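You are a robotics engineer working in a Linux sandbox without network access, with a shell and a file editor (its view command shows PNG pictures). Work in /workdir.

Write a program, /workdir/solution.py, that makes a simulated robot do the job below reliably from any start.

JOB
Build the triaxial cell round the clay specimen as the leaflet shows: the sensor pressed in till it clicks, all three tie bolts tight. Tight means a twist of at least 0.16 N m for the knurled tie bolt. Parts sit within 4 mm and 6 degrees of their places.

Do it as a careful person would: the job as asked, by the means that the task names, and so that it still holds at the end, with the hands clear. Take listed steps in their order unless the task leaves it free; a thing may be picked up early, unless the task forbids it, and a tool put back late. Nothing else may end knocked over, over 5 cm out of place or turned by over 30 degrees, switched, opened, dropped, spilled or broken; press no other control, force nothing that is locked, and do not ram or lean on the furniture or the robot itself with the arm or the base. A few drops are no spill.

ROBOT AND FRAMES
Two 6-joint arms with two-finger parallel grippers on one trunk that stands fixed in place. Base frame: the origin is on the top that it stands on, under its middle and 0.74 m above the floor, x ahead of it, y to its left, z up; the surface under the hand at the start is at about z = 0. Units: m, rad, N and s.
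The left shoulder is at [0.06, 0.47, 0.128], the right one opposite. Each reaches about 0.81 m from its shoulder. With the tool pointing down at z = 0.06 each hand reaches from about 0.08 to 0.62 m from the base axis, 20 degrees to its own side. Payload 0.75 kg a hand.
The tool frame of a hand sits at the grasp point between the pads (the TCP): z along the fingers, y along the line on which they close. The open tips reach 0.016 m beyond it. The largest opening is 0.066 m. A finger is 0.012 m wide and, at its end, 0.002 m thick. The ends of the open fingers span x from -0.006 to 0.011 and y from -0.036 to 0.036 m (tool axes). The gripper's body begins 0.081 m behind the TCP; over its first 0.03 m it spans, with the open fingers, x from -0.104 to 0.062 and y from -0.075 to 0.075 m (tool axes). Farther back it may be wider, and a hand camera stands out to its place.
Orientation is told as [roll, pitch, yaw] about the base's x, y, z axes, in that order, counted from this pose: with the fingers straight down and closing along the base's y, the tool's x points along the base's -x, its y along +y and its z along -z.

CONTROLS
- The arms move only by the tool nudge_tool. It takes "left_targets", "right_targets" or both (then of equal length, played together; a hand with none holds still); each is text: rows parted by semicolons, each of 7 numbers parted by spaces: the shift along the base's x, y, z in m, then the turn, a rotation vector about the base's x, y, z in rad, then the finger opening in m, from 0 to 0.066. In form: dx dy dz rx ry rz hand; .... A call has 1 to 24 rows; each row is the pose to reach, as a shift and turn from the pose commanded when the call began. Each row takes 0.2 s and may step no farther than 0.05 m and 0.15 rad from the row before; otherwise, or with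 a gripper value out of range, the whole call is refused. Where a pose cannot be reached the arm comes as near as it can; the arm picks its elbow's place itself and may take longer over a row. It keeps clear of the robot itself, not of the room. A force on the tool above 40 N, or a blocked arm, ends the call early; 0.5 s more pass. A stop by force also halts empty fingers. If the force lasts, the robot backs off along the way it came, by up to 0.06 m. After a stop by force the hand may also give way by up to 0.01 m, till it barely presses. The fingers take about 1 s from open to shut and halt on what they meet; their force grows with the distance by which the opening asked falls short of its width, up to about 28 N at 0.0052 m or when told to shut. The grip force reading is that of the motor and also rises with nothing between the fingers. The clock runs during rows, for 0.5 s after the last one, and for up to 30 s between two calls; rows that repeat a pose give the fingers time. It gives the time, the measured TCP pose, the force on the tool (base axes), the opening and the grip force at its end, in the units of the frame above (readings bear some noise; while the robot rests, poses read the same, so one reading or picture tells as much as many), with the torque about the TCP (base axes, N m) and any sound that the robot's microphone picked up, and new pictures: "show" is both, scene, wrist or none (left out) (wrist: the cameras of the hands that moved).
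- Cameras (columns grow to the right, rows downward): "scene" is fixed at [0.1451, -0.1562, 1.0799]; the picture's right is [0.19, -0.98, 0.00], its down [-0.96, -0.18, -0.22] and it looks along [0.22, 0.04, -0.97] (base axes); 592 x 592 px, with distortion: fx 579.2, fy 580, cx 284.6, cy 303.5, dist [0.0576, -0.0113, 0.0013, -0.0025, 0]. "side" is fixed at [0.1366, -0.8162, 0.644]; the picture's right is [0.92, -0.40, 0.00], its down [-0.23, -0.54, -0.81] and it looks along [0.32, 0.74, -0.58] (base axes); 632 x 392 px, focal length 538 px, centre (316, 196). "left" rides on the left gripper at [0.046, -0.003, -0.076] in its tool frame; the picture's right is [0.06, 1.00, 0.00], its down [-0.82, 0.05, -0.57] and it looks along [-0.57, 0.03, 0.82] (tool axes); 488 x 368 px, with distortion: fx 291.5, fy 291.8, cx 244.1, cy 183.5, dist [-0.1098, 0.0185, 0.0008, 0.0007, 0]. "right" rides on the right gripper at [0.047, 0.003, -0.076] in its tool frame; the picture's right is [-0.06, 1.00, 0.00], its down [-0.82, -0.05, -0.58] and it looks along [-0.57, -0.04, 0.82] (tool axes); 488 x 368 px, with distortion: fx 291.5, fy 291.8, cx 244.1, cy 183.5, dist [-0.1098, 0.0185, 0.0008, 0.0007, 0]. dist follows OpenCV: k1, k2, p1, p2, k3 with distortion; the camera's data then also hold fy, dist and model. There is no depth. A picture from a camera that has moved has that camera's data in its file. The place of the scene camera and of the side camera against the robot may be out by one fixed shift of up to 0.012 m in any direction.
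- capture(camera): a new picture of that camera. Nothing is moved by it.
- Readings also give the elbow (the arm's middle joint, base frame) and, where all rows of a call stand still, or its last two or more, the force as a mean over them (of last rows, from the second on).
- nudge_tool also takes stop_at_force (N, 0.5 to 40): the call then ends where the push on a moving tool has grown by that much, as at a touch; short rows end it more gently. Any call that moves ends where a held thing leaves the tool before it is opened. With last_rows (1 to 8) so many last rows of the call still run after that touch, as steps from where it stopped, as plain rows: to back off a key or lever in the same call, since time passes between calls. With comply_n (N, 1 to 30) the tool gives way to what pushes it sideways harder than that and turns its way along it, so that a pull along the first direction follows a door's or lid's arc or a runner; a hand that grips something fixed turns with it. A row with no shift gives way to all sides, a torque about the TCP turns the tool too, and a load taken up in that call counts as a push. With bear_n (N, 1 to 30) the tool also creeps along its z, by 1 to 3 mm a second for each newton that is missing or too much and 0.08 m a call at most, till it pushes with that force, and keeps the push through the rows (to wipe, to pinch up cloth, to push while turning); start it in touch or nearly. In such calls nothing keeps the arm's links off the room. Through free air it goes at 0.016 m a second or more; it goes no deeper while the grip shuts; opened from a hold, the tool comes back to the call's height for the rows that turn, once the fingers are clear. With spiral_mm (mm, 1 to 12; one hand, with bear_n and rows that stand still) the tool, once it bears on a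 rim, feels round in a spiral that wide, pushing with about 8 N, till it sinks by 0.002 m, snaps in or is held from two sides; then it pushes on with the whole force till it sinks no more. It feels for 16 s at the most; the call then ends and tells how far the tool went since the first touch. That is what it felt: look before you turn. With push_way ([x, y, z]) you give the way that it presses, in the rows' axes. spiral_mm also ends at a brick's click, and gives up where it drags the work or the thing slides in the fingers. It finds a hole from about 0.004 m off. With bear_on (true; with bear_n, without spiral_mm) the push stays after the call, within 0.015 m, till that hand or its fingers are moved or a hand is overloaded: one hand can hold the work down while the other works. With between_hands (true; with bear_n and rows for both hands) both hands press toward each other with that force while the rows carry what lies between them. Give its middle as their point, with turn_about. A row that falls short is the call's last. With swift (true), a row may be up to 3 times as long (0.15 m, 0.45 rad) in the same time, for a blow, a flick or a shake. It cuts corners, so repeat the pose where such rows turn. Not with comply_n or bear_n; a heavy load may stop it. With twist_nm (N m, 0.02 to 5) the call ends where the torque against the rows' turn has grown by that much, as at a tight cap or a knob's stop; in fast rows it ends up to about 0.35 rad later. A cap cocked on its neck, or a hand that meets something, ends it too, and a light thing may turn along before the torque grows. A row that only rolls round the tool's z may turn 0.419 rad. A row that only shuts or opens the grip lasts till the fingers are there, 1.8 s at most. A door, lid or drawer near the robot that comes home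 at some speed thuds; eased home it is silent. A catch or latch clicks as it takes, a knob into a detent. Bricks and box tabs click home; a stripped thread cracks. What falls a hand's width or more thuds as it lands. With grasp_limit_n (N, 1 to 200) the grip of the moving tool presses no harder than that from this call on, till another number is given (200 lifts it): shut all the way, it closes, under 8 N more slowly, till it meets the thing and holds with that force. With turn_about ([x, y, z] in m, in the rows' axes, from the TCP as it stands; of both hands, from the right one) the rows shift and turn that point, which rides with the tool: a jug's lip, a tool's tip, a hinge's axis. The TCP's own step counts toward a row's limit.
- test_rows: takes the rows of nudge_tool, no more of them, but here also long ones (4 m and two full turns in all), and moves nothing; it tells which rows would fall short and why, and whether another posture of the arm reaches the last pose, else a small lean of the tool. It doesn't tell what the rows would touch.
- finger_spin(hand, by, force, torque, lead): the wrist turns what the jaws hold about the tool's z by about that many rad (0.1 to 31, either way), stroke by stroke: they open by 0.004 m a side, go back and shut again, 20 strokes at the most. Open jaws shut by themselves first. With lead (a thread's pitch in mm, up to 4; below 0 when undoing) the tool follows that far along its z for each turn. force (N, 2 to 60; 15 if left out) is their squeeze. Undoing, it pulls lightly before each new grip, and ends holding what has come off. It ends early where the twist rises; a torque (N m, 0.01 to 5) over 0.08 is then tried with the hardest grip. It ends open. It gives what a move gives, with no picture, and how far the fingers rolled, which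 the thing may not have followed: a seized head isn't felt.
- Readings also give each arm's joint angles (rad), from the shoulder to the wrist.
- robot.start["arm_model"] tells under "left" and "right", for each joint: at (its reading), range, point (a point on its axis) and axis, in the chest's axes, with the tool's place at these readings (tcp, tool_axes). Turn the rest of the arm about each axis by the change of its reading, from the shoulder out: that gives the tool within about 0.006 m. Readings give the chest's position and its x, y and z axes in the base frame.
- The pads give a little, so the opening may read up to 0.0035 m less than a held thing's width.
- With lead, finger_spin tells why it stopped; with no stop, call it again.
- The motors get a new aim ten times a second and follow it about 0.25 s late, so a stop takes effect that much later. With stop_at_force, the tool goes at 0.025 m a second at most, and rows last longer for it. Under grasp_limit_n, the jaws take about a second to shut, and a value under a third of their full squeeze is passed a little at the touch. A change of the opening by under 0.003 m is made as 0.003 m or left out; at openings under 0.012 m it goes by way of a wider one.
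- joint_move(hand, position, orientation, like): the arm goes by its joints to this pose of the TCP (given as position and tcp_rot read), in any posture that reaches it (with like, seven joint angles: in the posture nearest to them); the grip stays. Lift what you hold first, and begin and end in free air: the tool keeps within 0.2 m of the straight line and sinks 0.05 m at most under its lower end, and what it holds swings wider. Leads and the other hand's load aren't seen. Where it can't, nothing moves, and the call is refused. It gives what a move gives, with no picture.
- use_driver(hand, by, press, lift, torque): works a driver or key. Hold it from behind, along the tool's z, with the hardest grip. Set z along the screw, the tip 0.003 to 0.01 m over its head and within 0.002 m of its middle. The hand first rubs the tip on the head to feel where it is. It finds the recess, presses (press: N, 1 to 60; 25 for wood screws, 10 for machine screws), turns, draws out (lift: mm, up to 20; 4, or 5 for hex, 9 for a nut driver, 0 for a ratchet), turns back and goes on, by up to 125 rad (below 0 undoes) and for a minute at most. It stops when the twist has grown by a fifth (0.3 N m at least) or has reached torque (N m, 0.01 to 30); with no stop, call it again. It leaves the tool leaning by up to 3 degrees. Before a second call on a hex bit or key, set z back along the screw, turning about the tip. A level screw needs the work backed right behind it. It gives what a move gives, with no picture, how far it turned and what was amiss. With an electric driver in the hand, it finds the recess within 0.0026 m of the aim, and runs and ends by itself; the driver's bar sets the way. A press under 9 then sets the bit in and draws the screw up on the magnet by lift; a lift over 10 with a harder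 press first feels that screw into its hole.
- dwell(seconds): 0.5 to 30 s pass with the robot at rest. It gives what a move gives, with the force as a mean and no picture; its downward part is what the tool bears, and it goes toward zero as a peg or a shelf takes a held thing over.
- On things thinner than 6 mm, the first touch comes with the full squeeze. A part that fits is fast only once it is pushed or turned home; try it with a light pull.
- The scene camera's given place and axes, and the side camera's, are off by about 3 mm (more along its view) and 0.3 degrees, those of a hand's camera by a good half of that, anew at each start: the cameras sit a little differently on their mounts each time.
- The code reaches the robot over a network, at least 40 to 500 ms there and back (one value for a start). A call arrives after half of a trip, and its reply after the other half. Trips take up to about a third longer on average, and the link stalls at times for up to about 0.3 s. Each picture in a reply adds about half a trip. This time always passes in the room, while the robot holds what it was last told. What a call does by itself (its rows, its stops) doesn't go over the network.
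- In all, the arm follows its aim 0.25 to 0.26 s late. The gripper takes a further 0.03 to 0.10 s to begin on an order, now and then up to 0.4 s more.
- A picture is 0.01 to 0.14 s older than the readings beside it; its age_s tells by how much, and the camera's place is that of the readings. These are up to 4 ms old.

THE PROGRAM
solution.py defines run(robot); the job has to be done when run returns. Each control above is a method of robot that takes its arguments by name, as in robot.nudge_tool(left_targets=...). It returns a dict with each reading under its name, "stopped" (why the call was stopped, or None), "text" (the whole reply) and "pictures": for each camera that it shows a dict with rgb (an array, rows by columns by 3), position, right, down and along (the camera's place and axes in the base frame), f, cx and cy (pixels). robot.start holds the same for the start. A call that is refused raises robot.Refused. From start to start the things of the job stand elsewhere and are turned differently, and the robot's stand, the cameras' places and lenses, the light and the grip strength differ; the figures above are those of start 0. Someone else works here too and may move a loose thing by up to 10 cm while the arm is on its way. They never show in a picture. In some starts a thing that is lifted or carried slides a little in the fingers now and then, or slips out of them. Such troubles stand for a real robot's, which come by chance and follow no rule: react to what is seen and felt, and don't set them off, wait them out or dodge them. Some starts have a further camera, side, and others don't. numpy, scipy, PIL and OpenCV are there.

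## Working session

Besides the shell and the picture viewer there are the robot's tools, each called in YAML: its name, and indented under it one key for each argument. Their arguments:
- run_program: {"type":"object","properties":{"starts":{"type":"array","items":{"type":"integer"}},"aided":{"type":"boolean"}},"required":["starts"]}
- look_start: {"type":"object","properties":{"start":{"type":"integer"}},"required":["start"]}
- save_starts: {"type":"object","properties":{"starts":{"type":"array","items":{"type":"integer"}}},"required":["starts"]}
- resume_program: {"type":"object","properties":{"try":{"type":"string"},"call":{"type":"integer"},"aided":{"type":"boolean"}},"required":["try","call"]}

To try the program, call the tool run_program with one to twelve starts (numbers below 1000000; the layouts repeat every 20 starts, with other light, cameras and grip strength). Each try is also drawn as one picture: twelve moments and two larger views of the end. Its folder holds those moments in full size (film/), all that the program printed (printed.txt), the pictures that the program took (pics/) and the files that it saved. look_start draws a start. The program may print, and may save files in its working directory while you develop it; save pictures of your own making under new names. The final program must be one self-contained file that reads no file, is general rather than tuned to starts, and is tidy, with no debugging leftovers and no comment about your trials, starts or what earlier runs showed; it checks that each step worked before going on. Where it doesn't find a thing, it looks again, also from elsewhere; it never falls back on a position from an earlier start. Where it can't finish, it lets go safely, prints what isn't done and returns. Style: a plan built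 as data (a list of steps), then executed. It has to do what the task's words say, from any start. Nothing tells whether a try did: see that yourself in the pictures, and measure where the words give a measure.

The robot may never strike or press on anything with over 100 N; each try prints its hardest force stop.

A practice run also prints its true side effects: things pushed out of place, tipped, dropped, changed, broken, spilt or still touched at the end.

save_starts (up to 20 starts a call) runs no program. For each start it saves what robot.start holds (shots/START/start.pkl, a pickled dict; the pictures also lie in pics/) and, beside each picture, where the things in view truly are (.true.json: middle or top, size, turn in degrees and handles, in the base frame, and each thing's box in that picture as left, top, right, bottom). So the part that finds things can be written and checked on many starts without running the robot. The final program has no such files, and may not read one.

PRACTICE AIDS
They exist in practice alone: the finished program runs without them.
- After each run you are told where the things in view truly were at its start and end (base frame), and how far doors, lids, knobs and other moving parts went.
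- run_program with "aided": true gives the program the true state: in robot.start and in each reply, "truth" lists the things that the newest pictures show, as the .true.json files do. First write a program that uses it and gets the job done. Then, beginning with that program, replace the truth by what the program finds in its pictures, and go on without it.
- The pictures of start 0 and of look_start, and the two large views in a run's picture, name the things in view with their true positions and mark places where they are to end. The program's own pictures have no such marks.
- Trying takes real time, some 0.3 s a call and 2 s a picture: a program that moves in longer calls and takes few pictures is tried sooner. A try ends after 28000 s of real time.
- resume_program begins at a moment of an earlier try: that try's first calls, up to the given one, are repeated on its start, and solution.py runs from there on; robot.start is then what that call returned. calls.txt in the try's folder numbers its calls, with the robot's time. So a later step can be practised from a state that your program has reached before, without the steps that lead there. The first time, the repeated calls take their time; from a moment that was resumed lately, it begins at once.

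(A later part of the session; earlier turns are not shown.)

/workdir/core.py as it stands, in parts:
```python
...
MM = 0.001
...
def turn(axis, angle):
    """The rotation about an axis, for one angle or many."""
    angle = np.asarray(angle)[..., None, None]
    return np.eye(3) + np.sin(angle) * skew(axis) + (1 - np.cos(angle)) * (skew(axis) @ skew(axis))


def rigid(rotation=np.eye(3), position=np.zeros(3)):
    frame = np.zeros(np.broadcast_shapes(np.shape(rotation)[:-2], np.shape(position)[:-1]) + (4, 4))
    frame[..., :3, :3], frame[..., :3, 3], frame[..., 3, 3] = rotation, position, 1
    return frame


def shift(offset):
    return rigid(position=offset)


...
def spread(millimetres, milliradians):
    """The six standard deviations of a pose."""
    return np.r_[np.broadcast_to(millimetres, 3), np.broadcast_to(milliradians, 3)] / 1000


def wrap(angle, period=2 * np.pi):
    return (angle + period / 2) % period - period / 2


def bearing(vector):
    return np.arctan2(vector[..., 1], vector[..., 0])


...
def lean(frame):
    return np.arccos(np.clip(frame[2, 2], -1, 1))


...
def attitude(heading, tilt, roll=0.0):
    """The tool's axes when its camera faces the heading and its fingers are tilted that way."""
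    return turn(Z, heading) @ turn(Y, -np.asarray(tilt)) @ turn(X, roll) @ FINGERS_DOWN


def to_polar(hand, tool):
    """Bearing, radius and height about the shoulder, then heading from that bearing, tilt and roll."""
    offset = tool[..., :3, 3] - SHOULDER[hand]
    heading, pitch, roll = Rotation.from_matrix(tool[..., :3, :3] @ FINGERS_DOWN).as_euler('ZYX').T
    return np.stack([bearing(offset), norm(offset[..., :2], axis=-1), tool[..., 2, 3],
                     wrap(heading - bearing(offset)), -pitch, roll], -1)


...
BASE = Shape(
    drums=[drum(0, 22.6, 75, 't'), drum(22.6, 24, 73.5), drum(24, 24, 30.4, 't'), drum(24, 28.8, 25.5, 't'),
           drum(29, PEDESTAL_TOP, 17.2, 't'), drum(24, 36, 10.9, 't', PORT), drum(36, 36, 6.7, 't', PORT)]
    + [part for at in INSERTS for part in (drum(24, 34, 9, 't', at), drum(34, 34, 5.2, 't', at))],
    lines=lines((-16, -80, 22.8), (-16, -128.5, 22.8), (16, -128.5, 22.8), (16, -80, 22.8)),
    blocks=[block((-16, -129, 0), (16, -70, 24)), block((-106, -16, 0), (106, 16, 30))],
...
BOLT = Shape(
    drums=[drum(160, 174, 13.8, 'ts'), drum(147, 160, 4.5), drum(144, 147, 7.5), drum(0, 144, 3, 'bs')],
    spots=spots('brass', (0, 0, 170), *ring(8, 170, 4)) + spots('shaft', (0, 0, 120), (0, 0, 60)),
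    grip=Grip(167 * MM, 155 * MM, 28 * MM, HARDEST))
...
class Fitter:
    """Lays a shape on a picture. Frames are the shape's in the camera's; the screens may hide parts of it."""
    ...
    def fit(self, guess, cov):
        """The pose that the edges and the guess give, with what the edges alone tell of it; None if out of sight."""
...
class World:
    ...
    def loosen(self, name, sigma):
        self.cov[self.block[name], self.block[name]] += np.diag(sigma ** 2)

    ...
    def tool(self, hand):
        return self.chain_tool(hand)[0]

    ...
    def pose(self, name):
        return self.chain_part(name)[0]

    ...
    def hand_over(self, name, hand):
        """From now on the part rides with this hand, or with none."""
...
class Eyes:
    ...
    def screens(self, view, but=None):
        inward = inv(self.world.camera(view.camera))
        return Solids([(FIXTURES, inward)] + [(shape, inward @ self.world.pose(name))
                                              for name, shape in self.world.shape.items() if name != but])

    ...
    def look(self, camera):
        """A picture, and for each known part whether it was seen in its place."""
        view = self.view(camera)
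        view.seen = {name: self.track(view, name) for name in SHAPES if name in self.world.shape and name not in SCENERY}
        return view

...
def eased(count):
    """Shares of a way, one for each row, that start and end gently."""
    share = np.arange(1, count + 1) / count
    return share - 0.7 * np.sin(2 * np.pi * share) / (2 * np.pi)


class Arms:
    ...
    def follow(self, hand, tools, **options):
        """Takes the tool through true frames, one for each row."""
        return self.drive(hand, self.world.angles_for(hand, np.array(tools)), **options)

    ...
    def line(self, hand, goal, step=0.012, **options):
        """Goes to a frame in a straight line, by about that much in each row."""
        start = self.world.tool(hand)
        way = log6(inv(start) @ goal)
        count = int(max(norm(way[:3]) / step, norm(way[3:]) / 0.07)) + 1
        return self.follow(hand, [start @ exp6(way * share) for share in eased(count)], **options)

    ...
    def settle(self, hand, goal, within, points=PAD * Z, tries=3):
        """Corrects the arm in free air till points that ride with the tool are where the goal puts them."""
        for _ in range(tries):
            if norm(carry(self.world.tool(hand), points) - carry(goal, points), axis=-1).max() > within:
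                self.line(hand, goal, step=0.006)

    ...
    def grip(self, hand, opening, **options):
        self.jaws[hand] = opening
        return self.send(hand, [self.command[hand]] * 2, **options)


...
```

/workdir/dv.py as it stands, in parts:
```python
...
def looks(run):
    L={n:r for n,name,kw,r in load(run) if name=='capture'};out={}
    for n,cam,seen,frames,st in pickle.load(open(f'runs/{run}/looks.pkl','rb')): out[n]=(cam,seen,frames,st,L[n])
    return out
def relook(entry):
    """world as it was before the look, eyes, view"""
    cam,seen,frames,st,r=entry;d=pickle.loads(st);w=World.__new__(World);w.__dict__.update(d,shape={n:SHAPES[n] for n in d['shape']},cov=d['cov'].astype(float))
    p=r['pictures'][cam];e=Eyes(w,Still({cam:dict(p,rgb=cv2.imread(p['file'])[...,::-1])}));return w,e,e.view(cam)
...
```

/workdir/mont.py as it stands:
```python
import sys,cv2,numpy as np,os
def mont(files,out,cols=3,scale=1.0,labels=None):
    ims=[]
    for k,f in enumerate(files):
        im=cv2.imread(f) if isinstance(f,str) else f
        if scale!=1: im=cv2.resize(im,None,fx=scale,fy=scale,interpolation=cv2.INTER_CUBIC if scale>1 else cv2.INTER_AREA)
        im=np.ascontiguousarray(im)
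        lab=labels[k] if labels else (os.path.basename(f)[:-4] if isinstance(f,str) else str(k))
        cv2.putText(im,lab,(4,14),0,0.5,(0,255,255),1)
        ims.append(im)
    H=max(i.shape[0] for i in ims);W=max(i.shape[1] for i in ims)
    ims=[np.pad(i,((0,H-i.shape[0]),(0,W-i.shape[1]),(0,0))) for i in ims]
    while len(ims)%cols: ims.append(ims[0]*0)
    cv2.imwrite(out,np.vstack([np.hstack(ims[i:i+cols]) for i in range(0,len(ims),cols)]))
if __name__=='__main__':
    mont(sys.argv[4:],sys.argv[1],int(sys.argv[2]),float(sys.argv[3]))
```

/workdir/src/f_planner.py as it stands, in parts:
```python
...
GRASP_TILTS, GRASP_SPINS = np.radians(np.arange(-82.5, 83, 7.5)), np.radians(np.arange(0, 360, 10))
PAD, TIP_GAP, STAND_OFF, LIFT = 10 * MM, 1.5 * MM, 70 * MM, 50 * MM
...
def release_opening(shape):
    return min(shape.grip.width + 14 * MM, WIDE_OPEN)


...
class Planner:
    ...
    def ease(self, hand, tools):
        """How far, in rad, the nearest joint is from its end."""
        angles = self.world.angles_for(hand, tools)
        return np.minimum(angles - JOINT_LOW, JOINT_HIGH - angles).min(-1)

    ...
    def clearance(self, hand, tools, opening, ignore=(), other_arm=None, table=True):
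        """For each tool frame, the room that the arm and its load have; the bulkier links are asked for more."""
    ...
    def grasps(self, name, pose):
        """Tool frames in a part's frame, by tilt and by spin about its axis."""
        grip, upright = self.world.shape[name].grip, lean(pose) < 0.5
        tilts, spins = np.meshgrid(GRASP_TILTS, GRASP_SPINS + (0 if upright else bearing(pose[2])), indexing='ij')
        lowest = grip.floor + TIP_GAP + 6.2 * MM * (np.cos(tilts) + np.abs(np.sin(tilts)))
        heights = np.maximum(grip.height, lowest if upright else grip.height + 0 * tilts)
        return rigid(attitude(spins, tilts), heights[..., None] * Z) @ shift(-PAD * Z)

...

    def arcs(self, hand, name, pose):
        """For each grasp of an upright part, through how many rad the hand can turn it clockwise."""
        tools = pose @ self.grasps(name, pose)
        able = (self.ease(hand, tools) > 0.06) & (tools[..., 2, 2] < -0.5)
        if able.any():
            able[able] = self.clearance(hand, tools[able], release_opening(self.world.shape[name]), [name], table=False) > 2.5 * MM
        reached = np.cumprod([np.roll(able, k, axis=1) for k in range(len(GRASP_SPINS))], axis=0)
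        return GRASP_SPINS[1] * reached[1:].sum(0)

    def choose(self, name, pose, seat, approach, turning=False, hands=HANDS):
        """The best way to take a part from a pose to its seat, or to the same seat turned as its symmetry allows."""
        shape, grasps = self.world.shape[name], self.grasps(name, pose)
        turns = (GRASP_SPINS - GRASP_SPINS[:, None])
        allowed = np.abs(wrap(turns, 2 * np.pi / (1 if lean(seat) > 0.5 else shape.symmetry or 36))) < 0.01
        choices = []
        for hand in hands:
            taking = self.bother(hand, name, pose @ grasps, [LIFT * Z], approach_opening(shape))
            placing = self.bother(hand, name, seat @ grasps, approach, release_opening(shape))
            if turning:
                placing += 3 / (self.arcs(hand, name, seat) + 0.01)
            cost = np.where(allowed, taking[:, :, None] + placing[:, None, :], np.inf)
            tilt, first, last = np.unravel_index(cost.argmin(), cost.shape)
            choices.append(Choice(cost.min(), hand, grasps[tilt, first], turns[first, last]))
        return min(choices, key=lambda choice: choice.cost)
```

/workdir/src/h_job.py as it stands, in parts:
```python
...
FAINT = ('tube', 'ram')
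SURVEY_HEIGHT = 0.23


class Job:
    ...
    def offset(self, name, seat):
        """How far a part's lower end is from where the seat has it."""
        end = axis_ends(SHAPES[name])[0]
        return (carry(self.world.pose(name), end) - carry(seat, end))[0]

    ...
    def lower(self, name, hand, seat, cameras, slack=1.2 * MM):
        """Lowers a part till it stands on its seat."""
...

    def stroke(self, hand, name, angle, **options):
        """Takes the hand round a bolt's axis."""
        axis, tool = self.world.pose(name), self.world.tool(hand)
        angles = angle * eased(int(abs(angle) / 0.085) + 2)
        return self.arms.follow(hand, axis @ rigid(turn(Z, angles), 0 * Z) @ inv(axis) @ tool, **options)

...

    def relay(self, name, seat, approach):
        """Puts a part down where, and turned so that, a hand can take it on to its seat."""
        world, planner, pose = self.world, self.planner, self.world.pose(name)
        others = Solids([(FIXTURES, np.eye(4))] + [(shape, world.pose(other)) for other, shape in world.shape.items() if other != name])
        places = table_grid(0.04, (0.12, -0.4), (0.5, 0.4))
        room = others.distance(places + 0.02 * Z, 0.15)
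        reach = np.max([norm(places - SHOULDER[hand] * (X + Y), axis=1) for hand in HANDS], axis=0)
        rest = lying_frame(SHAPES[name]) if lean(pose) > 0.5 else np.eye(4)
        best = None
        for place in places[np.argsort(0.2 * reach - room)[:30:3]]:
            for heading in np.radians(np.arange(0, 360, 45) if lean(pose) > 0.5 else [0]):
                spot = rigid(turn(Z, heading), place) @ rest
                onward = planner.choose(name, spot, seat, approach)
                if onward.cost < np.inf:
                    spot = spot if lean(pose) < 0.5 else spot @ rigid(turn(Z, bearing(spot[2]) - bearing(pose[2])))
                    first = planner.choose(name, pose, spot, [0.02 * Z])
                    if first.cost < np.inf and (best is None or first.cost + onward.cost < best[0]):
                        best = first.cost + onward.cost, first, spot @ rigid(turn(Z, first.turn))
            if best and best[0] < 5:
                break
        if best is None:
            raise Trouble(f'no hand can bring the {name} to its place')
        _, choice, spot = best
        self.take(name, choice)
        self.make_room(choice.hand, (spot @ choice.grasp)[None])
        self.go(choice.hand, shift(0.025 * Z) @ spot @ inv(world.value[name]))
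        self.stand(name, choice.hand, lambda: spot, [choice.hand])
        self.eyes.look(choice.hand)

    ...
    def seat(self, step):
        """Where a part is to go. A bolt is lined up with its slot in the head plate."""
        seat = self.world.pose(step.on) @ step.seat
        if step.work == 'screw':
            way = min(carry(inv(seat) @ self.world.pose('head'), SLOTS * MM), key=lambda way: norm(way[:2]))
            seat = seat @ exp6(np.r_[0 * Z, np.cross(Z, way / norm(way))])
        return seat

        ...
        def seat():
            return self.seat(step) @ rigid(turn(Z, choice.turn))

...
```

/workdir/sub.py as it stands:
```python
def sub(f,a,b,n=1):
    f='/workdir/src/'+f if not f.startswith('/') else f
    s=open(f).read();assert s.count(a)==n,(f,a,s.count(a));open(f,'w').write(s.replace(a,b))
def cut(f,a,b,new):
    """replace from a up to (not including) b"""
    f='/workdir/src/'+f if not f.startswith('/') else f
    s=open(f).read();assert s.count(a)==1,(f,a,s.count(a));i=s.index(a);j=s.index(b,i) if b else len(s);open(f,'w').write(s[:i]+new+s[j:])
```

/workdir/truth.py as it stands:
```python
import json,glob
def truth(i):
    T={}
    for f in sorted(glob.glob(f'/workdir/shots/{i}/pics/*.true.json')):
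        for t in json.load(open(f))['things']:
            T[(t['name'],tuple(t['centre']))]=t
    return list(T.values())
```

```bash
cd /workdir && python3 - <<'E'
from sub import *
cut('f_planner.py','    def arcs(','    def choose(','''    def can_turn(self, hand, name, tools):
        able = (self.ease(hand, tools) > 0.06) & (tools[..., 2, 2] < -0.5)
        if able.any():
            able[able] = self.clearance(hand, tools[able], release_opening(self.world.shape[name]), [name], table=False) > 2.5 * MM
        return able

    def arcs(self, hand, name, pose):
        """For each grasp of an upright part, through how many rad the hand can turn it clockwise."""
        able = self.can_turn(hand, name, pose @ self.grasps(name, pose))
        reached = np.cumprod([np.roll(able, k, axis=1) for k in range(len(GRASP_SPINS))], axis=0)
        return GRASP_SPINS[1] * reached[1:].sum(0)

    def round_about(self, hand, name, axis, grasp, way, most=5.0):
        """Tool frames, as far as the arm gets, that take a grasp round an axis: way is 1 or, for clockwise, -1."""
        tools = axis @ rigid(turn(Z, way * np.arange(0.05, most, 0.05))) @ grasp
        return 0.05 * np.cumprod(self.can_turn(hand, name, tools)).sum()

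''')
cut('h_job.py','    def stroke(','    def relay(','''    def stroke(self, hand, axis, grasp, angle, sink=0.0, **options):
        """Takes the hand round an axis, from a grasp given in that axis's frame."""
        shares = eased(int(abs(angle) / 0.085) + 2)
        return self.arms.follow(hand, axis @ rigid(turn(Z, angle * shares), -sink * shares[:, None] * Z) @ grasp, **options)

    def screw(self, name, hand, seat, cameras):
        world, arms, planner = self.world, self.arms, self.planner
        self.lower(name, hand, seat, cameras)
        tilt = to_polar(hand, inv(world.value[name]))[4]
        for count in range(12):
            axis = seat() @ shift(self.offset(name, seat())[2] * Z)
            spin = bearing((inv(axis) @ world.tool(hand))[:3, 1]) - np.pi / 2
            grasp = rigid(attitude(spin, tilt), BOLT.grip.height * Z) @ shift(-PAD * Z) if count else inv(axis) @ world.tool(hand)
            if count:
                angle = planner.round_about(hand, name, axis, grasp, 1)
                self.stroke(hand, axis, grasp, angle)
                grasp = rigid(turn(Z, angle)) @ grasp
                self.eyes.look(hand)
                arms.settle(hand, axis @ grasp, 1.0 * MM)
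                arms.grip(hand, 0)
            angle = planner.round_about(hand, name, axis, grasp, -1)
            stopped = self.stroke(hand, axis, grasp, -angle, angle * PITCH / (2 * np.pi), free=False, twist_nm=0.3)
            P('   STROKE', count, angle, stopped, arms.reply[f'{hand}_wrist_torque'], arms.reply[f'{hand}_ft_force'])
            arms.grip(hand, release_opening(BOLT))
            if world.holder[name]:
                world.hand_over(name, None)
            world.loosen(name, spread([0.7, 0.7, 1.5], [8, 8, 0]))
            world.loosen('head', spread(0.5, 5))
            for camera in cameras:
                self.eyes.look(camera)
            self.offset('head', world.pose('base') @ shift(0.15 * Z))
            if stopped:
                P(arms.reply['text'])
                break
        self.offset(name, seat())
        arms.line(hand, world.tool(hand) @ shift(-STAND_OFF * Z), step=0.01)
        self.active = None

''')
sub('h_job.py',"SURVEY_HEIGHT = 0.23\n","SURVEY_HEIGHT = 0.23\nPITCH = 1.5 * MM\n")
E
./mk "dict(last=11)"; python3 -c "import solution"
```

```text
(no output)
```

run_program:
  starts: [18,8,4,17]

```text
start 18: the program ran to its end; ended at 1414 s after 620 calls; force stops 0; side effects: tx bolt is still touched; picture: runs/021_start18/film.png
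truly, at the start (base frame, m): triaxial cell base middle [0.203, -0.048, 0.021], turned 176.0 degrees; porous stone middle [0.449, -0.1, 0.004], turned 11.0 degrees; clay specimen middle [0.389, -0.117, 0.035], turned 97.0 degrees; porous stone middle [0.223, 0.188, 0.004], turned 107.0 degrees; loading cap middle [0.431, 0.35, 0.008], turned -102.0 degrees; clear tube middle [0.301, 0.165, 0.066], turned 19.0 degrees; head plate middle [0.092, 0.287, 0.018], turned -157.0 degrees; loading ram middle [0.249, -0.316, 0.038], turned -90.0 degrees; pressure sensor middle [0.459, -0.499, 0.012], turned 102.0 degrees; knurled tie bolt middle [0.485, -0.262, 0.095], turned -104.0 degrees; knurled tie bolt middle [0.466, -0.34, 0.095], turned -104.0 degrees; knurled tie bolt middle [0.447, -0.418, 0.095], turned -104.0 degrees; bolt rack middle [0.426, -0.33, 0.024], turned -104.0 degrees; leaflet middle [0.66, -0.128, 0.133], turned -95.0 degrees
truly, at the end (base frame, m): triaxial cell base middle [0.203, -0.048, 0.021], turned 176.0 degrees; porous stone middle [0.201, -0.074, 0.124], turned 103.0 degrees; clay specimen middle [0.2, -0.074, 0.085], turned 116.0 degrees; porous stone middle [0.202, -0.074, 0.046], turned -76.0 degrees; loading cap middle [0.202, -0.075, 0.136], turned 134.0 degrees; clear tube middle [0.201, -0.074, 0.09], turned -5.0 degrees; head plate middle [0.201, -0.074, 0.168], turned -64.0 degrees; loading ram middle [0.249, -0.316, 0.038], turned -90.0 degrees; pressure sensor middle [0.208, 0.035, 0.054], turned -78.0 degrees; knurled tie bolt middle [0.198, -0.121, 0.111], turned -39.0 degrees; knurled tie bolt middle [0.242, -0.054, 0.111], turned -6.0 degrees; knurled tie bolt middle [0.446, -0.417, 0.144], turned -100.0 degrees; bolt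 rack middle [0.426, -0.33, 0.024], turned -104.0 degrees; leaflet middle [0.66, -0.128, 0.133], turned -95.0 degrees
step 0 sensor call 51
sensor: the sensor is not in the hand
step 1 stone 1 call 109
step 2 clay call 151
step 3 stone 2 call 184
step 4 cap call 218
step 5 tube call 252
step 6 head call 297
step 7 bolt 1 call 334
step 8 bolt 2 call 461
step 9 bolt 3 call 592
bolt 3: the bolt 3 is not in the hand
bolt 3: the right arm has no clear way
1289, in go
    route = self.planner.route(hand, goal)
  File "solution.py", line 1004, in route
    raise Trouble(f'the {hand} arm has no clear way')
<run_path>.Trouble: the right arm has no clear way

During handling of the above exception, another exception occurred:

Traceback (most recent call last):
  File "solution.py", line 1687, in run
    job.carry_out(st)
    ~~~~~~~~~~~~~^^^^
  File "solution.py", line 1571, in carry_out
    self.recover(step.part)
    ~~~~~~~~~~~~^^^^^^^^^^^
  File "solution.py", line 1578, in recover
    raise Trouble('still held')
<run_path>.Trouble: still held

start 8: the program ran to its end; ended at 1115 s after 540 calls; force stops 0; side effects: tx bolt is still touched; picture: runs/021_start8/film.png
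truly, at the start (base frame, m): triaxial cell base middle [0.26, -0.032, 0.021], turned -171.0 degrees; porous stone middle [0.058, 0.178, 0.004], turned -28.0 degrees; clay specimen middle [0.044, 0.097, 0.035], turned 101.0 degrees; porous stone middle [0.14, 0.148, 0.004], turned 159.0 degrees; loading cap middle [0.354, 0.174, 0.008], turned -76.0 degrees; clear tube middle [0.279, 0.154, 0.066], turned -13.0 degrees; head plate middle [0.465, 0.324, 0.018], turned 8.0 degrees; loading ram middle [0.277, -0.43, 0.038], turned -170.0 degrees; pressure sensor middle [0.446, -0.07, 0.012], turned 33.0 degrees; knurled tie bolt middle [0.376, -0.195, 0.095], turned -91.0 degrees; knurled tie bolt middle [0.375, -0.275, 0.095], turned -91.0 degrees; knurled tie bolt middle [0.374, -0.355, 0.095], turned -91.0 degrees; bolt rack middle [0.334, -0.275, 0.024], turned -91.0 degrees; leaflet middle [0.617, -0.06, 0.133], turned -89.0 degrees
truly, at the end (base frame, m): triaxial cell base middle [0.264, -0.034, 0.021], turned -171.0 degrees; porous stone middle [0.268, -0.06, 0.124], turned 1.0 degrees; clay specimen middle [0.268, -0.06, 0.085], turned 99.0 degrees; porous stone middle [0.269, -0.061, 0.046], turned 157.0 degrees; loading cap middle [0.267, -0.061, 0.136], turned 12.0 degrees; clear tube middle [0.267, -0.06, 0.09], turned -36.0 degrees; head plate middle [0.268, -0.06, 0.168], turned -51.0 degrees; loading ram middle [0.277, -0.43, 0.038], turned -170.0 degrees; pressure sensor middle [0.251, 0.049, 0.054], turned 129.0 degrees; knurled tie bolt middle [0.275, -0.106, 0.111], turned -31.0 degrees; knurled tie bolt middle [0.304, -0.031, 0.115], turned -109.0 degrees; knurled tie bolt middle [0.375, -0.356, 0.145], turned -90.0 degrees; bolt rack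 middle [0.334, -0.275, 0.024], turned -91.0 degrees; leaflet middle [0.617, -0.06, 0.133], turned -89.0 degrees
step 0 sensor call 48
step 1 stone 1 call 85
step 2 clay call 118
step 3 stone 2 call 148
step 4 cap call 183
step 5 tube call 213
step 6 head call 259
step 7 bolt 1 call 295
step 8 bolt 2 call 435
step 9 bolt 3 call 526
bolt 3: the right arm has no clear way
1289, in go
    route = self.planner.route(hand, goal)
  File "solution.py", line 1004, in route
    raise Trouble(f'the {hand} arm has no clear way')
<run_path>.Trouble: the right arm has no clear way

During handling of the above exception, another exception occurred:

Traceback (most recent call last):
  File "solution.py", line 1687, in run
    job.carry_out(st)
    ~~~~~~~~~~~~~^^^^
  File "solution.py", line 1571, in carry_out
    self.recover(step.part)
    ~~~~~~~~~~~~^^^^^^^^^^^
  File "solution.py", line 1578, in recover
    raise Trouble('still held')
<run_path>.Trouble: still held

start 4: the program ran to its end; ended at 580 s after 341 calls; force stops 1, the hardest at 40 N; side effects: tx bolt is still touched; picture: runs/021_start4/film.png
truly, at the start (base frame, m): triaxial cell base middle [0.333, -0.1, 0.021], turned -90.0 degrees; porous stone middle [0.485, -0.045, 0.004], turned 171.0 degrees; clay specimen middle [0.487, 0.211, 0.035], turned -140.0 degrees; porous stone middle [0.111, -0.004, 0.004], turned 155.0 degrees; loading cap middle [0.219, 0.071, 0.008], turned 123.0 degrees; clear tube middle [0.294, 0.083, 0.066], turned 171.0 degrees; head plate middle [0.251, 0.27, 0.018], turned -73.0 degrees; loading ram middle [0.489, -0.138, 0.038], turned -169.0 degrees; pressure sensor middle [0.171, -0.155, 0.012], turned 163.0 degrees; knurled tie bolt middle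 [0.361, -0.317, 0.095], turned -103.0 degrees; knurled tie bolt middle [0.343, -0.395, 0.095], turned -103.0 degrees; knurled tie bolt middle [0.324, -0.473, 0.095], turned -103.0 degrees; bolt rack middle [0.302, -0.386, 0.024], turned -103.0 degrees; leaflet middle [0.654, -0.075, 0.133], turned -92.0 degrees
truly, at the end (base frame, m): triaxial cell base middle [0.333, -0.1, 0.021], turned -90.0 degrees; clay specimen middle [0.36, -0.098, 0.085], turned -169.0 degrees; porous stone middle [0.36, -0.1, 0.046], turned 175.0 degrees; loading cap middle [0.362, -0.1, 0.136], turned -87.0 degrees; clear tube middle [0.361, -0.101, 0.09], turned 161.0 degrees; head plate middle [0.361, -0.101, 0.168], turned 30.0 degrees; loading ram middle [0.489, -0.138, 0.038], turned -169.0 degrees; pressure sensor middle [0.25, -0.1, 0.054], turned 111.0 degrees; knurled tie bolt middle [0.362, -0.317, 0.142], turned -104.0 degrees; knurled tie bolt middle [0.343, -0.395, 0.095], turned -103.0 degrees; knurled tie bolt middle [0.324, -0.473, 0.095], turned -103.0 degrees; bolt rack middle [0.302, -0.386, 0.024], turned -103.0 degrees; leaflet middle [0.654, -0.075, 0.133], turned -92.0 degrees
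step 0 sensor call 46
step 1 stone 1 call 82
step 2 clay call 115
step 3 stone 2 call 160
step 4 cap call 205
step 5 tube call 236
step 6 head call 286
step 7 bolt 1 call 325
bolt 1: the right arm has no clear way
1289, in go
    route = self.planner.route(hand, goal)
  File "solution.py", line 1004, in route
    raise Trouble(f'the {hand} arm has no clear way')
<run_path>.Trouble: the right arm has no clear way

During handling of the above exception, another exception occurred:

Traceback (most recent call last):
  File "solution.py", line 1687, in run
    job.carry_out(st)
    ~~~~~~~~~~~~~^^^^
  File "solution.py", line 1571, in carry_out
    self.recover(step.part)
    ~~~~~~~~~~~~^^^^^^^^^^^
  File "solution.py", line 1578, in recover
    raise Trouble('still held')
<run_path>.Trouble: still held

start 17: the program ran to its end; ended at 1645 s after 792 calls; force stops 0; side effects: none; picture: runs/021_start17/film.png
truly, at the start (base frame, m): triaxial cell base middle [0.38, -0.078, 0.021], turned 180.0 degrees; porous stone middle [0.121, 0.17, 0.004], turned 112.0 degrees; clay specimen middle [0.201, -0.027, 0.035], turned 110.0 degrees; porous stone middle [0.234, 0.101, 0.004], turned -94.0 degrees; loading cap middle [0.104, 0.036, 0.008], turned 14.0 degrees; clear tube middle [0.465, 0.196, 0.066], turned 69.0 degrees; head plate middle [0.339, 0.238, 0.018], turned 16.0 degrees; loading ram middle [0.245, -0.272, 0.038], turned 107.0 degrees; pressure sensor middle [0.359, -0.419, 0.02], turned -19.0 degrees; knurled tie bolt middle [0.481, -0.289, 0.095], turned -119.0 degrees; knurled tie bolt middle [0.442, -0.359, 0.095], turned -119.0 degrees; knurled tie bolt middle [0.403, -0.429, 0.095], turned -119.0 degrees; bolt rack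 middle [0.406, -0.339, 0.024], turned -119.0 degrees; leaflet middle [0.672, -0.078, 0.133], turned -90.0 degrees
truly, at the end (base frame, m): triaxial cell base middle [0.383, -0.081, 0.021], turned 177.0 degrees; porous stone middle [0.38, -0.107, 0.046], turned 79.0 degrees; clay specimen middle [0.383, -0.107, 0.085], turned 88.0 degrees; porous stone middle [0.386, -0.107, 0.124], turned -159.0 degrees; loading cap middle [0.383, -0.107, 0.136], turned 8.0 degrees; clear tube middle [0.381, -0.107, 0.09], turned 8.0 degrees; head plate middle [0.381, -0.107, 0.168], turned -63.0 degrees; loading ram middle [0.381, -0.107, 0.181], turned 75.0 degrees; pressure sensor middle [0.387, 0.003, 0.054], turned 102.0 degrees; knurled tie bolt middle [0.379, -0.153, 0.111], turned -68.0 degrees; knurled tie bolt middle [0.423, -0.086, 0.111], turned -56.0 degrees; knurled tie bolt middle [0.343, -0.082, 0.111], turned 1.0 degrees; leaflet middle [0.672, -0.078, 0.133], turned -90.0 degrees; bolt rack middle [0.406, -0.339, 0.024], turned -119.0 degrees
step 0 sensor call 48
step 1 stone 1 call 83
step 2 clay call 124
step 3 stone 2 call 162
step 4 cap call 204
step 5 tube call 237
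step 6 head call 282
step 7 bolt 1 call 313
step 8 bolt 2 call 435
step 9 bolt 3 call 609
step 10 ram call 752
end call 792
```

```bash
cd /workdir && grep -v "^left_\|^right_\|^chest\|^time_s" runs/021_start17/dev.txt | sed -n '/STEP 7/,/STEP 8/p' | cut -c1-200 | sed -e 's/ rows t=/@/; s/ miss//; s/ look left ok:/ L:/; s/ look right ok:/ R:/; s/ move / /; s/000000000000[0-9]*//' | awk '/STROKE/{print ""} {printf "%s|", $0} END{print ""}' | tr -s ' '
```

```text
STEP 7 bolt 1 call 313 cpu 66|TAKE bolt 1 right cost 1.0 [18.2 7.2]| 314 r 19@536 [-0.8 -1.5 -0.5] | 315 R: be hd te b1 | 316 r 5@539 [ 0.9 -0.8 1. ] | 317 R: be te b1 | 318 r 3@541 [ 0.1 -0.9 0.3] | 319 R: be b1 | 320 grip r 0 -> 26.7 28.2 | 321 r 5@545 [-0.1 -0.3 -1.8] | 322 R: be te b1 | in hand vs plan [ 0.6 -1.4 -0.4 -7.1 -0. -4.4]| 323 l 16@550 [-2.2 -1.4 7.6] | 324 r 14@555 [ 1.5 0.2 -2.9] | 325 R: be hd b1 | 326 L: be hd te rm b1 b2 b3 BAD sensor| 327 r 2@557 [ 0.4 -0. -1.4] | 328 r 1@559 [ 0.9 0.6 -0.1] | 329 r 1@560 [ 0.3 0.7 -0.2] | 330 R: be hd b1 | 331 L: be hd te rm b1 b2 b3 BAD sensor| 332 r 1@562 [-0.5 -1.9 0.6] | 333 r 1@563 [-0.7 -0.9 0.8] | 334 R: be hd b1 | 335 L: be hd te rm b1 b2 b3 BAD sensor| 336 r 2@566 [ 0. 1. -0.4] | 337 R: be hd b1 | 338 L: be hd te rm b2 b3 BAD sensor| 339 r 1@567 [-0.5 -0.5 -1. ] | 340 r 1@569 [0.4 0.2 0.7] | 341 R: be hd b1 | 342 L: be hd te rm b2 b3 BAD sensor| offset bolt 1 [0.5 0.2 0.8] lean 0.4| 343 r 3@571 [ 1. -1.4 0.8] | 344 R: be hd b1 | 345 L: be hd te rm b2 b3 BAD sensor| offset bolt 1 [ 1. -1.7 -1. ] lean 0.4| offset bolt 1 [ 1. -1.7 -1. ] lean 0.4| 348 r 49@587 [-0.1 -1.5 0.2] |
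 STROKE 0 4.05 None [0.18, -0.26, 0.0] [-7.7, -9.4, -8.8]| 349 grip r 42 -> 42.3 0.1 | 350 R: hd rm b1 | 351 L: be hd te rm b2 b3 BAD sensor| offset head [-0.5 0.5 0.4] lean 0.1| offset bolt 1 [ 1.2 0.3 -1.6] lean 0.4| 354 r 60@604 [ 0.2 -0.2 -0.2] | 355 R: be hd rm b1 | 356 grip r 0 -> 26.9 27.9 | 359 r 60@624 [ 0.1 -0.7 -0. ] |
 STROKE 1 4.95 None [0.0, -0.04, 0.01] [0.4, -1.0, 0.2]| 360 grip r 42 -> 41.8 0.1 | 361 R: hd rm b1 | 362 L: be hd te rm b2 b3 BAD sensor| offset head [-0.5 0.5 0.4] lean 0.1| offset bolt 1 [ 0.6 -0.3 -2.7] lean 0.2| 365 r 60@640 [-1.1 -0.1 -0.2] | 366 R: be hd rm b1 | 367 grip r 0 -> 26.8 28.1 | 370 r 60@657 [-0.1 -1.7 0.6] |
 STROKE 2 4.95 None [0.24, -0.27, 0.04] [-10.5, -11.6, -5.7]| 371 grip r 42 -> 41.7 0.0 | 372 R: hd rm b1 | 373 L: be hd te rm b2 b3 BAD sensor| offset head [-0.5 0.5 0.4] lean 0.1| offset bolt 1 [ 0.5 -0.3 -3.6] lean 0.2| 376 r 60@674 [-0.8 0.2 1.1] | 377 R: be hd rm b1 | 378 r 1@675 [-0.3 1.1 -0.4] | 379 r 1@676 [ 0.6 0.9 -0.4] | 380 r 1@678 [ 0.1 -0. -1.6] | 381 grip r 0 -> 26.7 27.7 | 384 r 60@698 [ 0.2 -0.9 -0.5] |
 STROKE 3 4.95 None [0.23, -0.28, 0.01] [-7.9, -7.5, -5.5]| 385 grip r 42 -> 42.3 0.1 | 386 R: hd rm b1 | 387 L: be hd te rm b2 b3 BAD sensor| offset head [-0.5 0.5 0.5] lean 0.1| offset bolt 1 [ 0.4 -0.2 -4.4] lean 0.1| 390 r 60@714 [ 0.2 -0.9 0.8] | 391 R: be hd rm b1 | 392 r 1@716 [-0.2 0. 0.6] | 393 grip r 0 -> 26.9 28.1 | 396 r 60@735 [ 0. -1.3 0.8] |
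 STROKE 4 4.95 None [-0.04, -0.05, 0.08] [1.4, 1.6, -0.4]| 397 grip r 42 -> 42.0 0.1 | 398 R: hd rm b1 | 399 L: be hd te rm b2 b3 BAD sensor| offset head [-0.5 0.5 0.4] lean 0.1| offset bolt 1 [ 0.3 -0.2 -5.2] lean 0.1| 402 r 60@751 [ 0.3 -0.6 0.3] | 403 R: be hd rm b1 | 404 grip r 0 -> 26.4 27.5 | 407 r 60@772 [ 0.3 -0.5 0.6] |
 STROKE 5 4.95 None [0.24, -0.2, -0.03] [-9.0, -8.8, -3.9]| 408 grip r 42 -> 42.3 0.1 | 409 R: hd rm b1 | 410 L: be hd te rm b2 b3 BAD sensor| offset head [-0.6 0.5 0.4] lean 0.2| offset bolt 1 [ 0.2 -0.1 -5.8] lean 0.1| 413 r 60@788 [ 0.5 -0.5 -0.3] | 414 R: be hd rm b1 | 415 grip r 0 -> 26.9 27.7 | 418 r 60@808 [ 0.7 -0.3 -0.1] |
 STROKE 6 4.95 None [0.24, -0.16, 0.0] [-5.1, -5.9, -1.4]| 419 grip r 42 -> 41.9 0.0 | 420 R: hd rm b1 | 421 L: be hd te rm b2 b3 BAD sensor| offset head [-0.6 0.5 0.4] lean 0.1| offset bolt 1 [ 0.4 -0.2 -6.7] lean 0.1| 424 r 60@825 [ 0.1 -0.8 0.1] | 425 R: be hd rm b1 | 426 grip r 0 -> 26.7 28.6 | 428 r 60@842 [-0.5 -0.2 0.6] stopped in row 24 (right hand): the torque grew by the amount asked; the commanded pose is now the measured one|
 STROKE 7 4.95 stopped in row 24 (right hand): the torque grew by the amount asked; the commanded pose is now the measured one [-0.29, 0.15, -0.18] [6.8, 7.8, 9.6]| 429 grip r 42 -> 42.5 0.0 | 430 R: hd b1 b2 b3 | 431 L: be hd te rm b2 b3 BAD sensor| offset head [-0.6 0.7 0.3] lean 0.1|right joints allow a turn about the tool's z of: [0.698, -5.236]| offset bolt 1 [ 0.1 -0.1 -7.9] lean 0.1| 432 r 8@846 [ 0.1 -0.8 9.4] | 433 R: hd rm b1 b2 b3 | 434 L: be hd te rm b1 b2 b3 BAD sensor| offset bolt 1 [ 0.4 0.1 -7.5] lean 0.1|STEP 8 bolt 2 call 435 cpu 75|
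```

View /workdir/runs/021_start17/film.png

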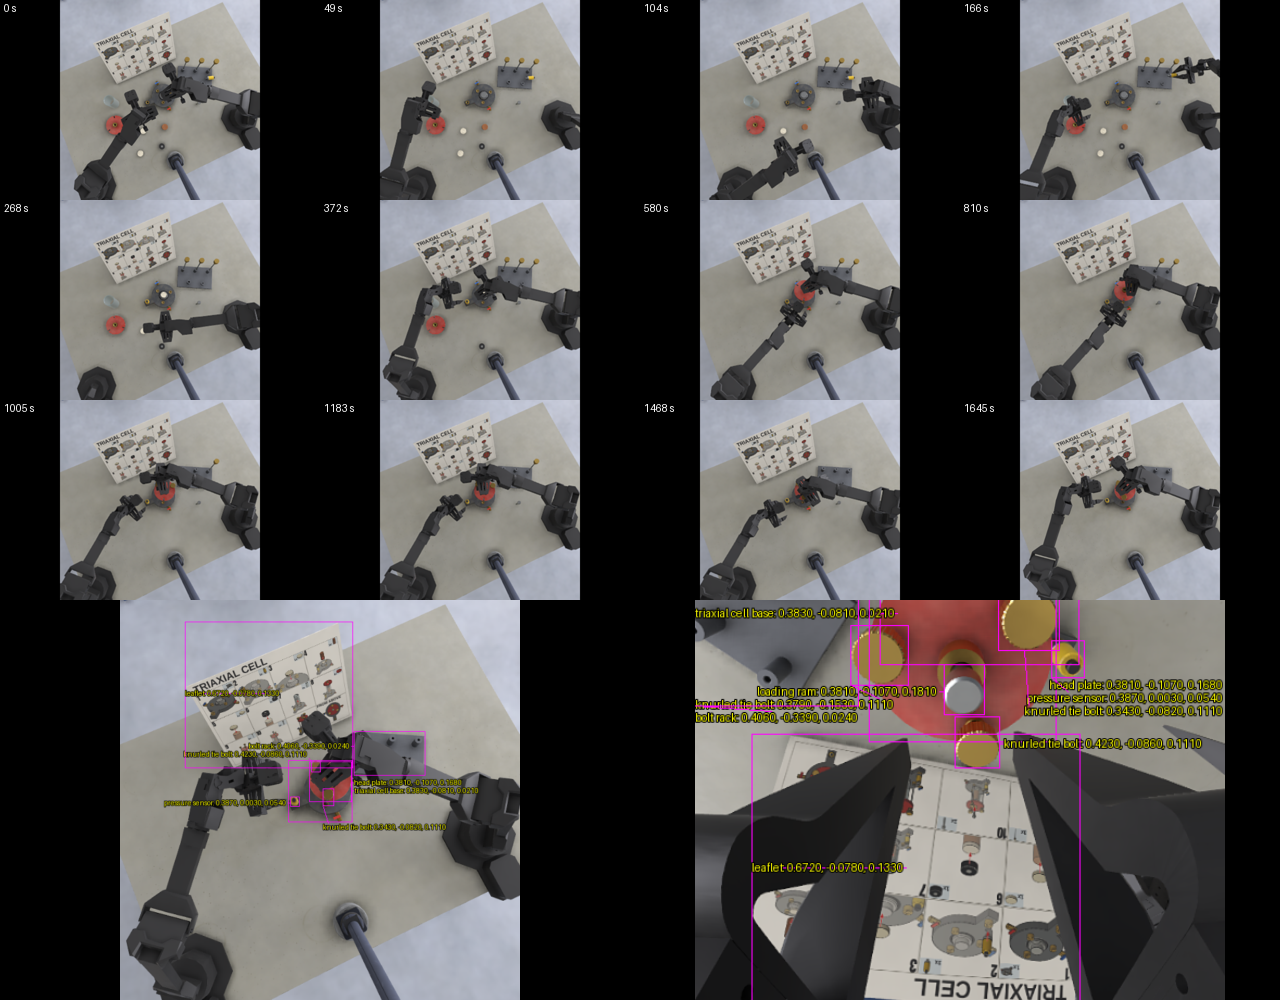

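```bash
cd /workdir && cat > t_tr.py <<'E'
from dv import *
import sys
run=sys.argv[1];K=looks(run);last={}
for n,(cam,seen,frames,st,r) in K.items():
    d=pickle.loads(st)
    if 'base' not in d['shape']: continue
    B=d['value']['base'];o=[]
    for k in sys.argv[2:]:
        k=k.replace('_',' ')
        if k not in d['shape'] or d['holder'][k]: continue
        M=d['value'][k];v=np.r_[B[:3,3]*1000,np.degrees(bearing(B[:3,0]))] if k=='base' else np.r_[(M[:3,3]-B[:3,3])*1000,np.degrees(lean(M))]
        if k!='base' and norm(v[:2])>130: continue
        if k not in last or norm(v-last[k])>0.8: last[k]=v;o.append(f'{k} {v}')
    if o and n>45: print(n,*o)
E
python3 t_tr.py 021_start17 base stone_1 clay stone_2 cap | tr '\n' '|'; echo; python3 t_tr.py 021_start8 base| tr '\n' '|'; for s in 17 18 8; do grep "STROKE\|STEP" runs/021_start$s/dev.txt | sed -n '/STEP 7/,$p' | sed 's/stopped in row/stop/; s/(right hand): the torque grew by the amount asked; the commanded pose is now the measured one/TW/; s/STROKE//; s/000000000000[0-9]*//' | tr -s ' ' | tr '\n' '|'; echo; done
```

```text
47 base [ 387.6 -106.4   -0.1  179.9]|68 base [ 387.6 -106.4   -0.1 -180. ]|75 base [ 387.6 -106.5   -0.1  180. ]|122 stone 1 [-0.5  0.6 42.8  0.6]|128 stone 1 [-0.6  0.3 42.   0.3]|143 stone 1 [-1.4 -1.3 41.2  0.2]|160 clay [ 1.9  1.  50.5  0.2]|161 clay [ 1.3  0.5 50.1  0.1]|202 stone 2 [  0.9   1.4 121.3   0.4]|206 stone 2 [  1.4   1.4 120.5   0.4]|222 stone 2 [  0.6   0.4 117.6   0.5]|225 stone 2 [  0.8   0.6 116.3   0.6]|235 cap [  1.4   1.2 126.8   0.1]|236 cap [  0.9   0.6 126.9   0.5]|257 cap [  0.9   0.4 128.    0.3]|280 base [ 387.1 -106.     0.  -180. ]|281 base [ 387.2 -106.1    0.   180. ]|337 base [ 387.5 -106.2   -0.  -180. ]|779 base [ 388.1 -106.6   -0.   180. ]|
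47 base [ 269.1  -63.1   -0.  -171.2]|218 base [ 269.   -62.2   -0.1 -171.3]|433 base [ 269.7  -61.5   -0.2 -171.3]|STEP 7 bolt 1 call 313 cpu 66| 0 4.05 None [0.18, -0.26, 0.0] [-7.7, -9.4, -8.8]| 1 4.95 None [0.0, -0.04, 0.01] [0.4, -1.0, 0.2]| 2 4.95 None [0.24, -0.27, 0.04] [-10.5, -11.6, -5.7]| 3 4.95 None [0.23, -0.28, 0.01] [-7.9, -7.5, -5.5]| 4 4.95 None [-0.04, -0.05, 0.08] [1.4, 1.6, -0.4]| 5 4.95 None [0.24, -0.2, -0.03] [-9.0, -8.8, -3.9]| 6 4.95 None [0.24, -0.16, 0.0] [-5.1, -5.9, -1.4]| 7 4.95 stop 24 TW [-0.29, 0.15, -0.18] [6.8, 7.8, 9.6]|STEP 8 bolt 2 call 435 cpu 75| 0 2.0 None [0.2, -0.07, 0.15] [3.2, 0.1, -4.7]| 1 3.1 None [-0.07, 0.08, 0.06] [5.1, 6.0, 5.2]| 2 3.1 None [-0.42, 0.36, -0.05] [13.8, 16.5, 9.1]| 3 3.2 None [-0.12, 0.11, -0.05] [8.4, 10.7, 3.7]| 4 3.2 None [0.37, -0.33, 0.13] [-15.4, -22.9, -12.1]| 5 3.2 None [0.17, -0.43, 0.04] [-12.4, -16.9, -7.4]| 6 3.2 None [0.32, -0.33, 0.12] [-15.6, -21.0, -9.9]| 7 3.2 None [0.28, -0.46, 0.05] [-15.5, -19.9, -7.2]| 8 3.2 None [-0.29, 0.37, -0.04] [14.4, 18.7, 14.8]| 9 3.25 None [-0.35, 0.34, -0.05] [18.4, 21.6, 13.4]| 10 3.25 None [0.31, -0.41, 0.12] [-16.0, -20.6, -14.6]| 11 3.25 None [-0.31, 0.44, -0.04] [18.2, 20.1, 14.3]|STEP 9 bolt 3 call 609 cpu 86| 0 4.95 None [-0.15, 0.16, 0.1] [6.8, 8.2, 5.0]| 1 4.95 None [-0.1, 0.03, 0.02] [4.8, 5.8, 2.7]| 2 4.95 None [-0.36, 0.26, 0.03] [5.0, 5.5, 5.9]| 3 4.95 None [-0.06, 0.14, 0.07] [-2.6, -3.9, -0.2]| 4 4.95 None [-0.37, 0.21, 0.11] [9.3, 10.2, 9.2]| 5 4.95 None [-0.13, 0.01, 0.06] [3.7, 4.3, 0.4]| 6 4.95 None [0.3, -0.11, -0.04] [-4.8, -4.6, -1.0]| 7 4.95 stop 15 TW [-0.18, 0.23, -0.1] [0.5, 0.3, 0.3]|STEP 10 ram call 752 cpu 101|
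STEP 7 bolt 1 call 334 cpu 60| 0 3.55 None [0.39, -0.16, 0.02] [-1.1, -6.4, -9.0]| 1 4.95 None [0.1, -0.15, 0.05] [-0.8, -3.0, -0.7]| 2 4.95 None [-0.32, 0.14, -0.02] [2.1, 4.3, 7.5]| 3 4.95 None [0.17, -0.21, 0.03] [-1.2, -2.6, -0.7]| 4 4.95 None [0.0, -0.21, 0.07] [-1.4, -3.7, -0.3]| 5 4.95 None [-0.03, -0.1, 0.06] [-1.5, -3.9, -0.4]| 6 4.95 None [-0.2, 0.08, 0.06] [2.2, 3.0, 2.2]| 7 4.95 stop 9 TW [0.07, 0.16, 0.01] [0.5, 1.1, 0.1]|STEP 8 bolt 2 call 461 cpu 69| 0 4.95 None [-0.2, 0.08, 0.09] [0.2, -1.7, -1.2]| 1 4.95 None [0.14, -0.1, 0.04] [-3.7, -6.7, -0.8]| 2 4.95 None [-0.43, 0.12, 0.03] [0.8, 1.2, 1.8]| 3 4.95 None [-0.12, 0.36, 0.04] [1.2, 1.6, 2.8]| 4 4.95 None [-0.21, 0.03, 0.05] [2.0, 3.7, 0.6]| 5 4.95 None [-0.08, -0.04, -0.03] [0.1, 0.9, -0.1]| 6 4.95 None [-0.05, 0.05, 0.06] [0.2, -2.1, 0.8]| 7 4.95 stop 24 TW [-0.26, -0.01, -0.22] [0.3, 5.5, 4.8]|STEP 9 bolt 3 call 592 cpu 79|
STEP 7 bolt 1 call 295 cpu 55| 0 3.95 None [-0.32, 0.13, 0.05] [0.9, 2.5, 1.0]| 1 4.95 None [0.18, -0.28, 0.06] [-3.4, -5.0, 0.0]| 2 4.95 None [0.29, -0.14, 0.03] [-4.0, -6.9, -3.2]| 3 4.95 None [-0.39, -0.05, 0.06] [3.8, 7.4, 3.5]| 4 4.95 None [0.18, -0.22, 0.09] [-1.2, -1.9, 0.9]| 5 4.95 None [-0.12, 0.01, 0.08] [-0.3, 1.8, -0.9]| 6 4.95 None [-0.12, -0.14, 0.07] [0.7, 2.0, -0.1]| 7 4.95 None [0.38, -0.22, 0.46] [-0.3, 0.2, -2.7]| 8 4.95 stop 5 (right hand): the held thing left the tool; the commanded pose is now the measured one [0.18, -0.19, 0.0] [-4.6, -6.5, -0.6]|STEP 8 bolt 2 call 435 cpu 64| 0 2.9 None [0.01, 0.0, 0.03] [-3.1, -11.2, -7.6]| 1 4.95 None [-0.19, 0.06, 0.04] [1.6, 0.1, -0.2]| 2 4.95 None [0.05, -0.17, -0.02] [-0.8, -1.2, 0.6]| 3 4.95 stop 12 TW [-0.25, 0.02, -0.09] [-4.8, -7.6, 0.0]|STEP 9 bolt 3 call 526 cpu 71|
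```

```bash
cd /workdir && cat > t_b.py <<'E'
from dv import *
import sys
run=sys.argv[1];K=looks(run);cam0=sys.argv[2];first=None;q=None;o=[]
for n,entry in K.items():
    if entry[0]!=cam0 or n<int(sys.argv[3]) or n>int(sys.argv[4]): continue
    w,e,v=relook(entry)
    if q is None or norm(w.angles[cam0]-q)>0.02: q=w.angles[cam0];first=None;o.append('\nNEW')
    fr=entry[3]['base'];f=Fitter(v,BASE,e.screens(v,'base')).fit(fr,np.diag(spread([3,3,.2],[2,2,30])**2))
    if f is None: continue
    M=w.camera(cam0)@f.frame if first is None else C@f.frame
    if first is None: first=M;C=w.camera(cam0)
    d=np.r_[(M-first)[:3,3]*1000,np.degrees(wrap(bearing(M[:3,0])-bearing(first[:3,0])))]
    o.append(f'{n} {d}')
print(*o,sep='|')
E
python3 t_b.py 021_start17 left 313 800; python3 t_b.py 021_start8 left 295 800
```

```text
Traceback (most recent call last):
  File "/workdir/t_b.py", line 8, in <module>
    fr=entry[3]['base'];f=Fitter(v,BASE,e.screens(v,'base')).fit(fr,np.diag(spread([3,3,.2],[2,2,30])**2))
       ~~~~~~~~^^^^^^^^
TypeError: byte indices must be integers or slices, not str
Traceback (most recent call last):
  File "/workdir/t_b.py", line 8, in <module>
    fr=entry[3]['base'];f=Fitter(v,BASE,e.screens(v,'base')).fit(fr,np.diag(spread([3,3,.2],[2,2,30])**2))
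       ~~~~~~~~^^^^^^^^
TypeError: byte indices must be integers or slices, not str
```

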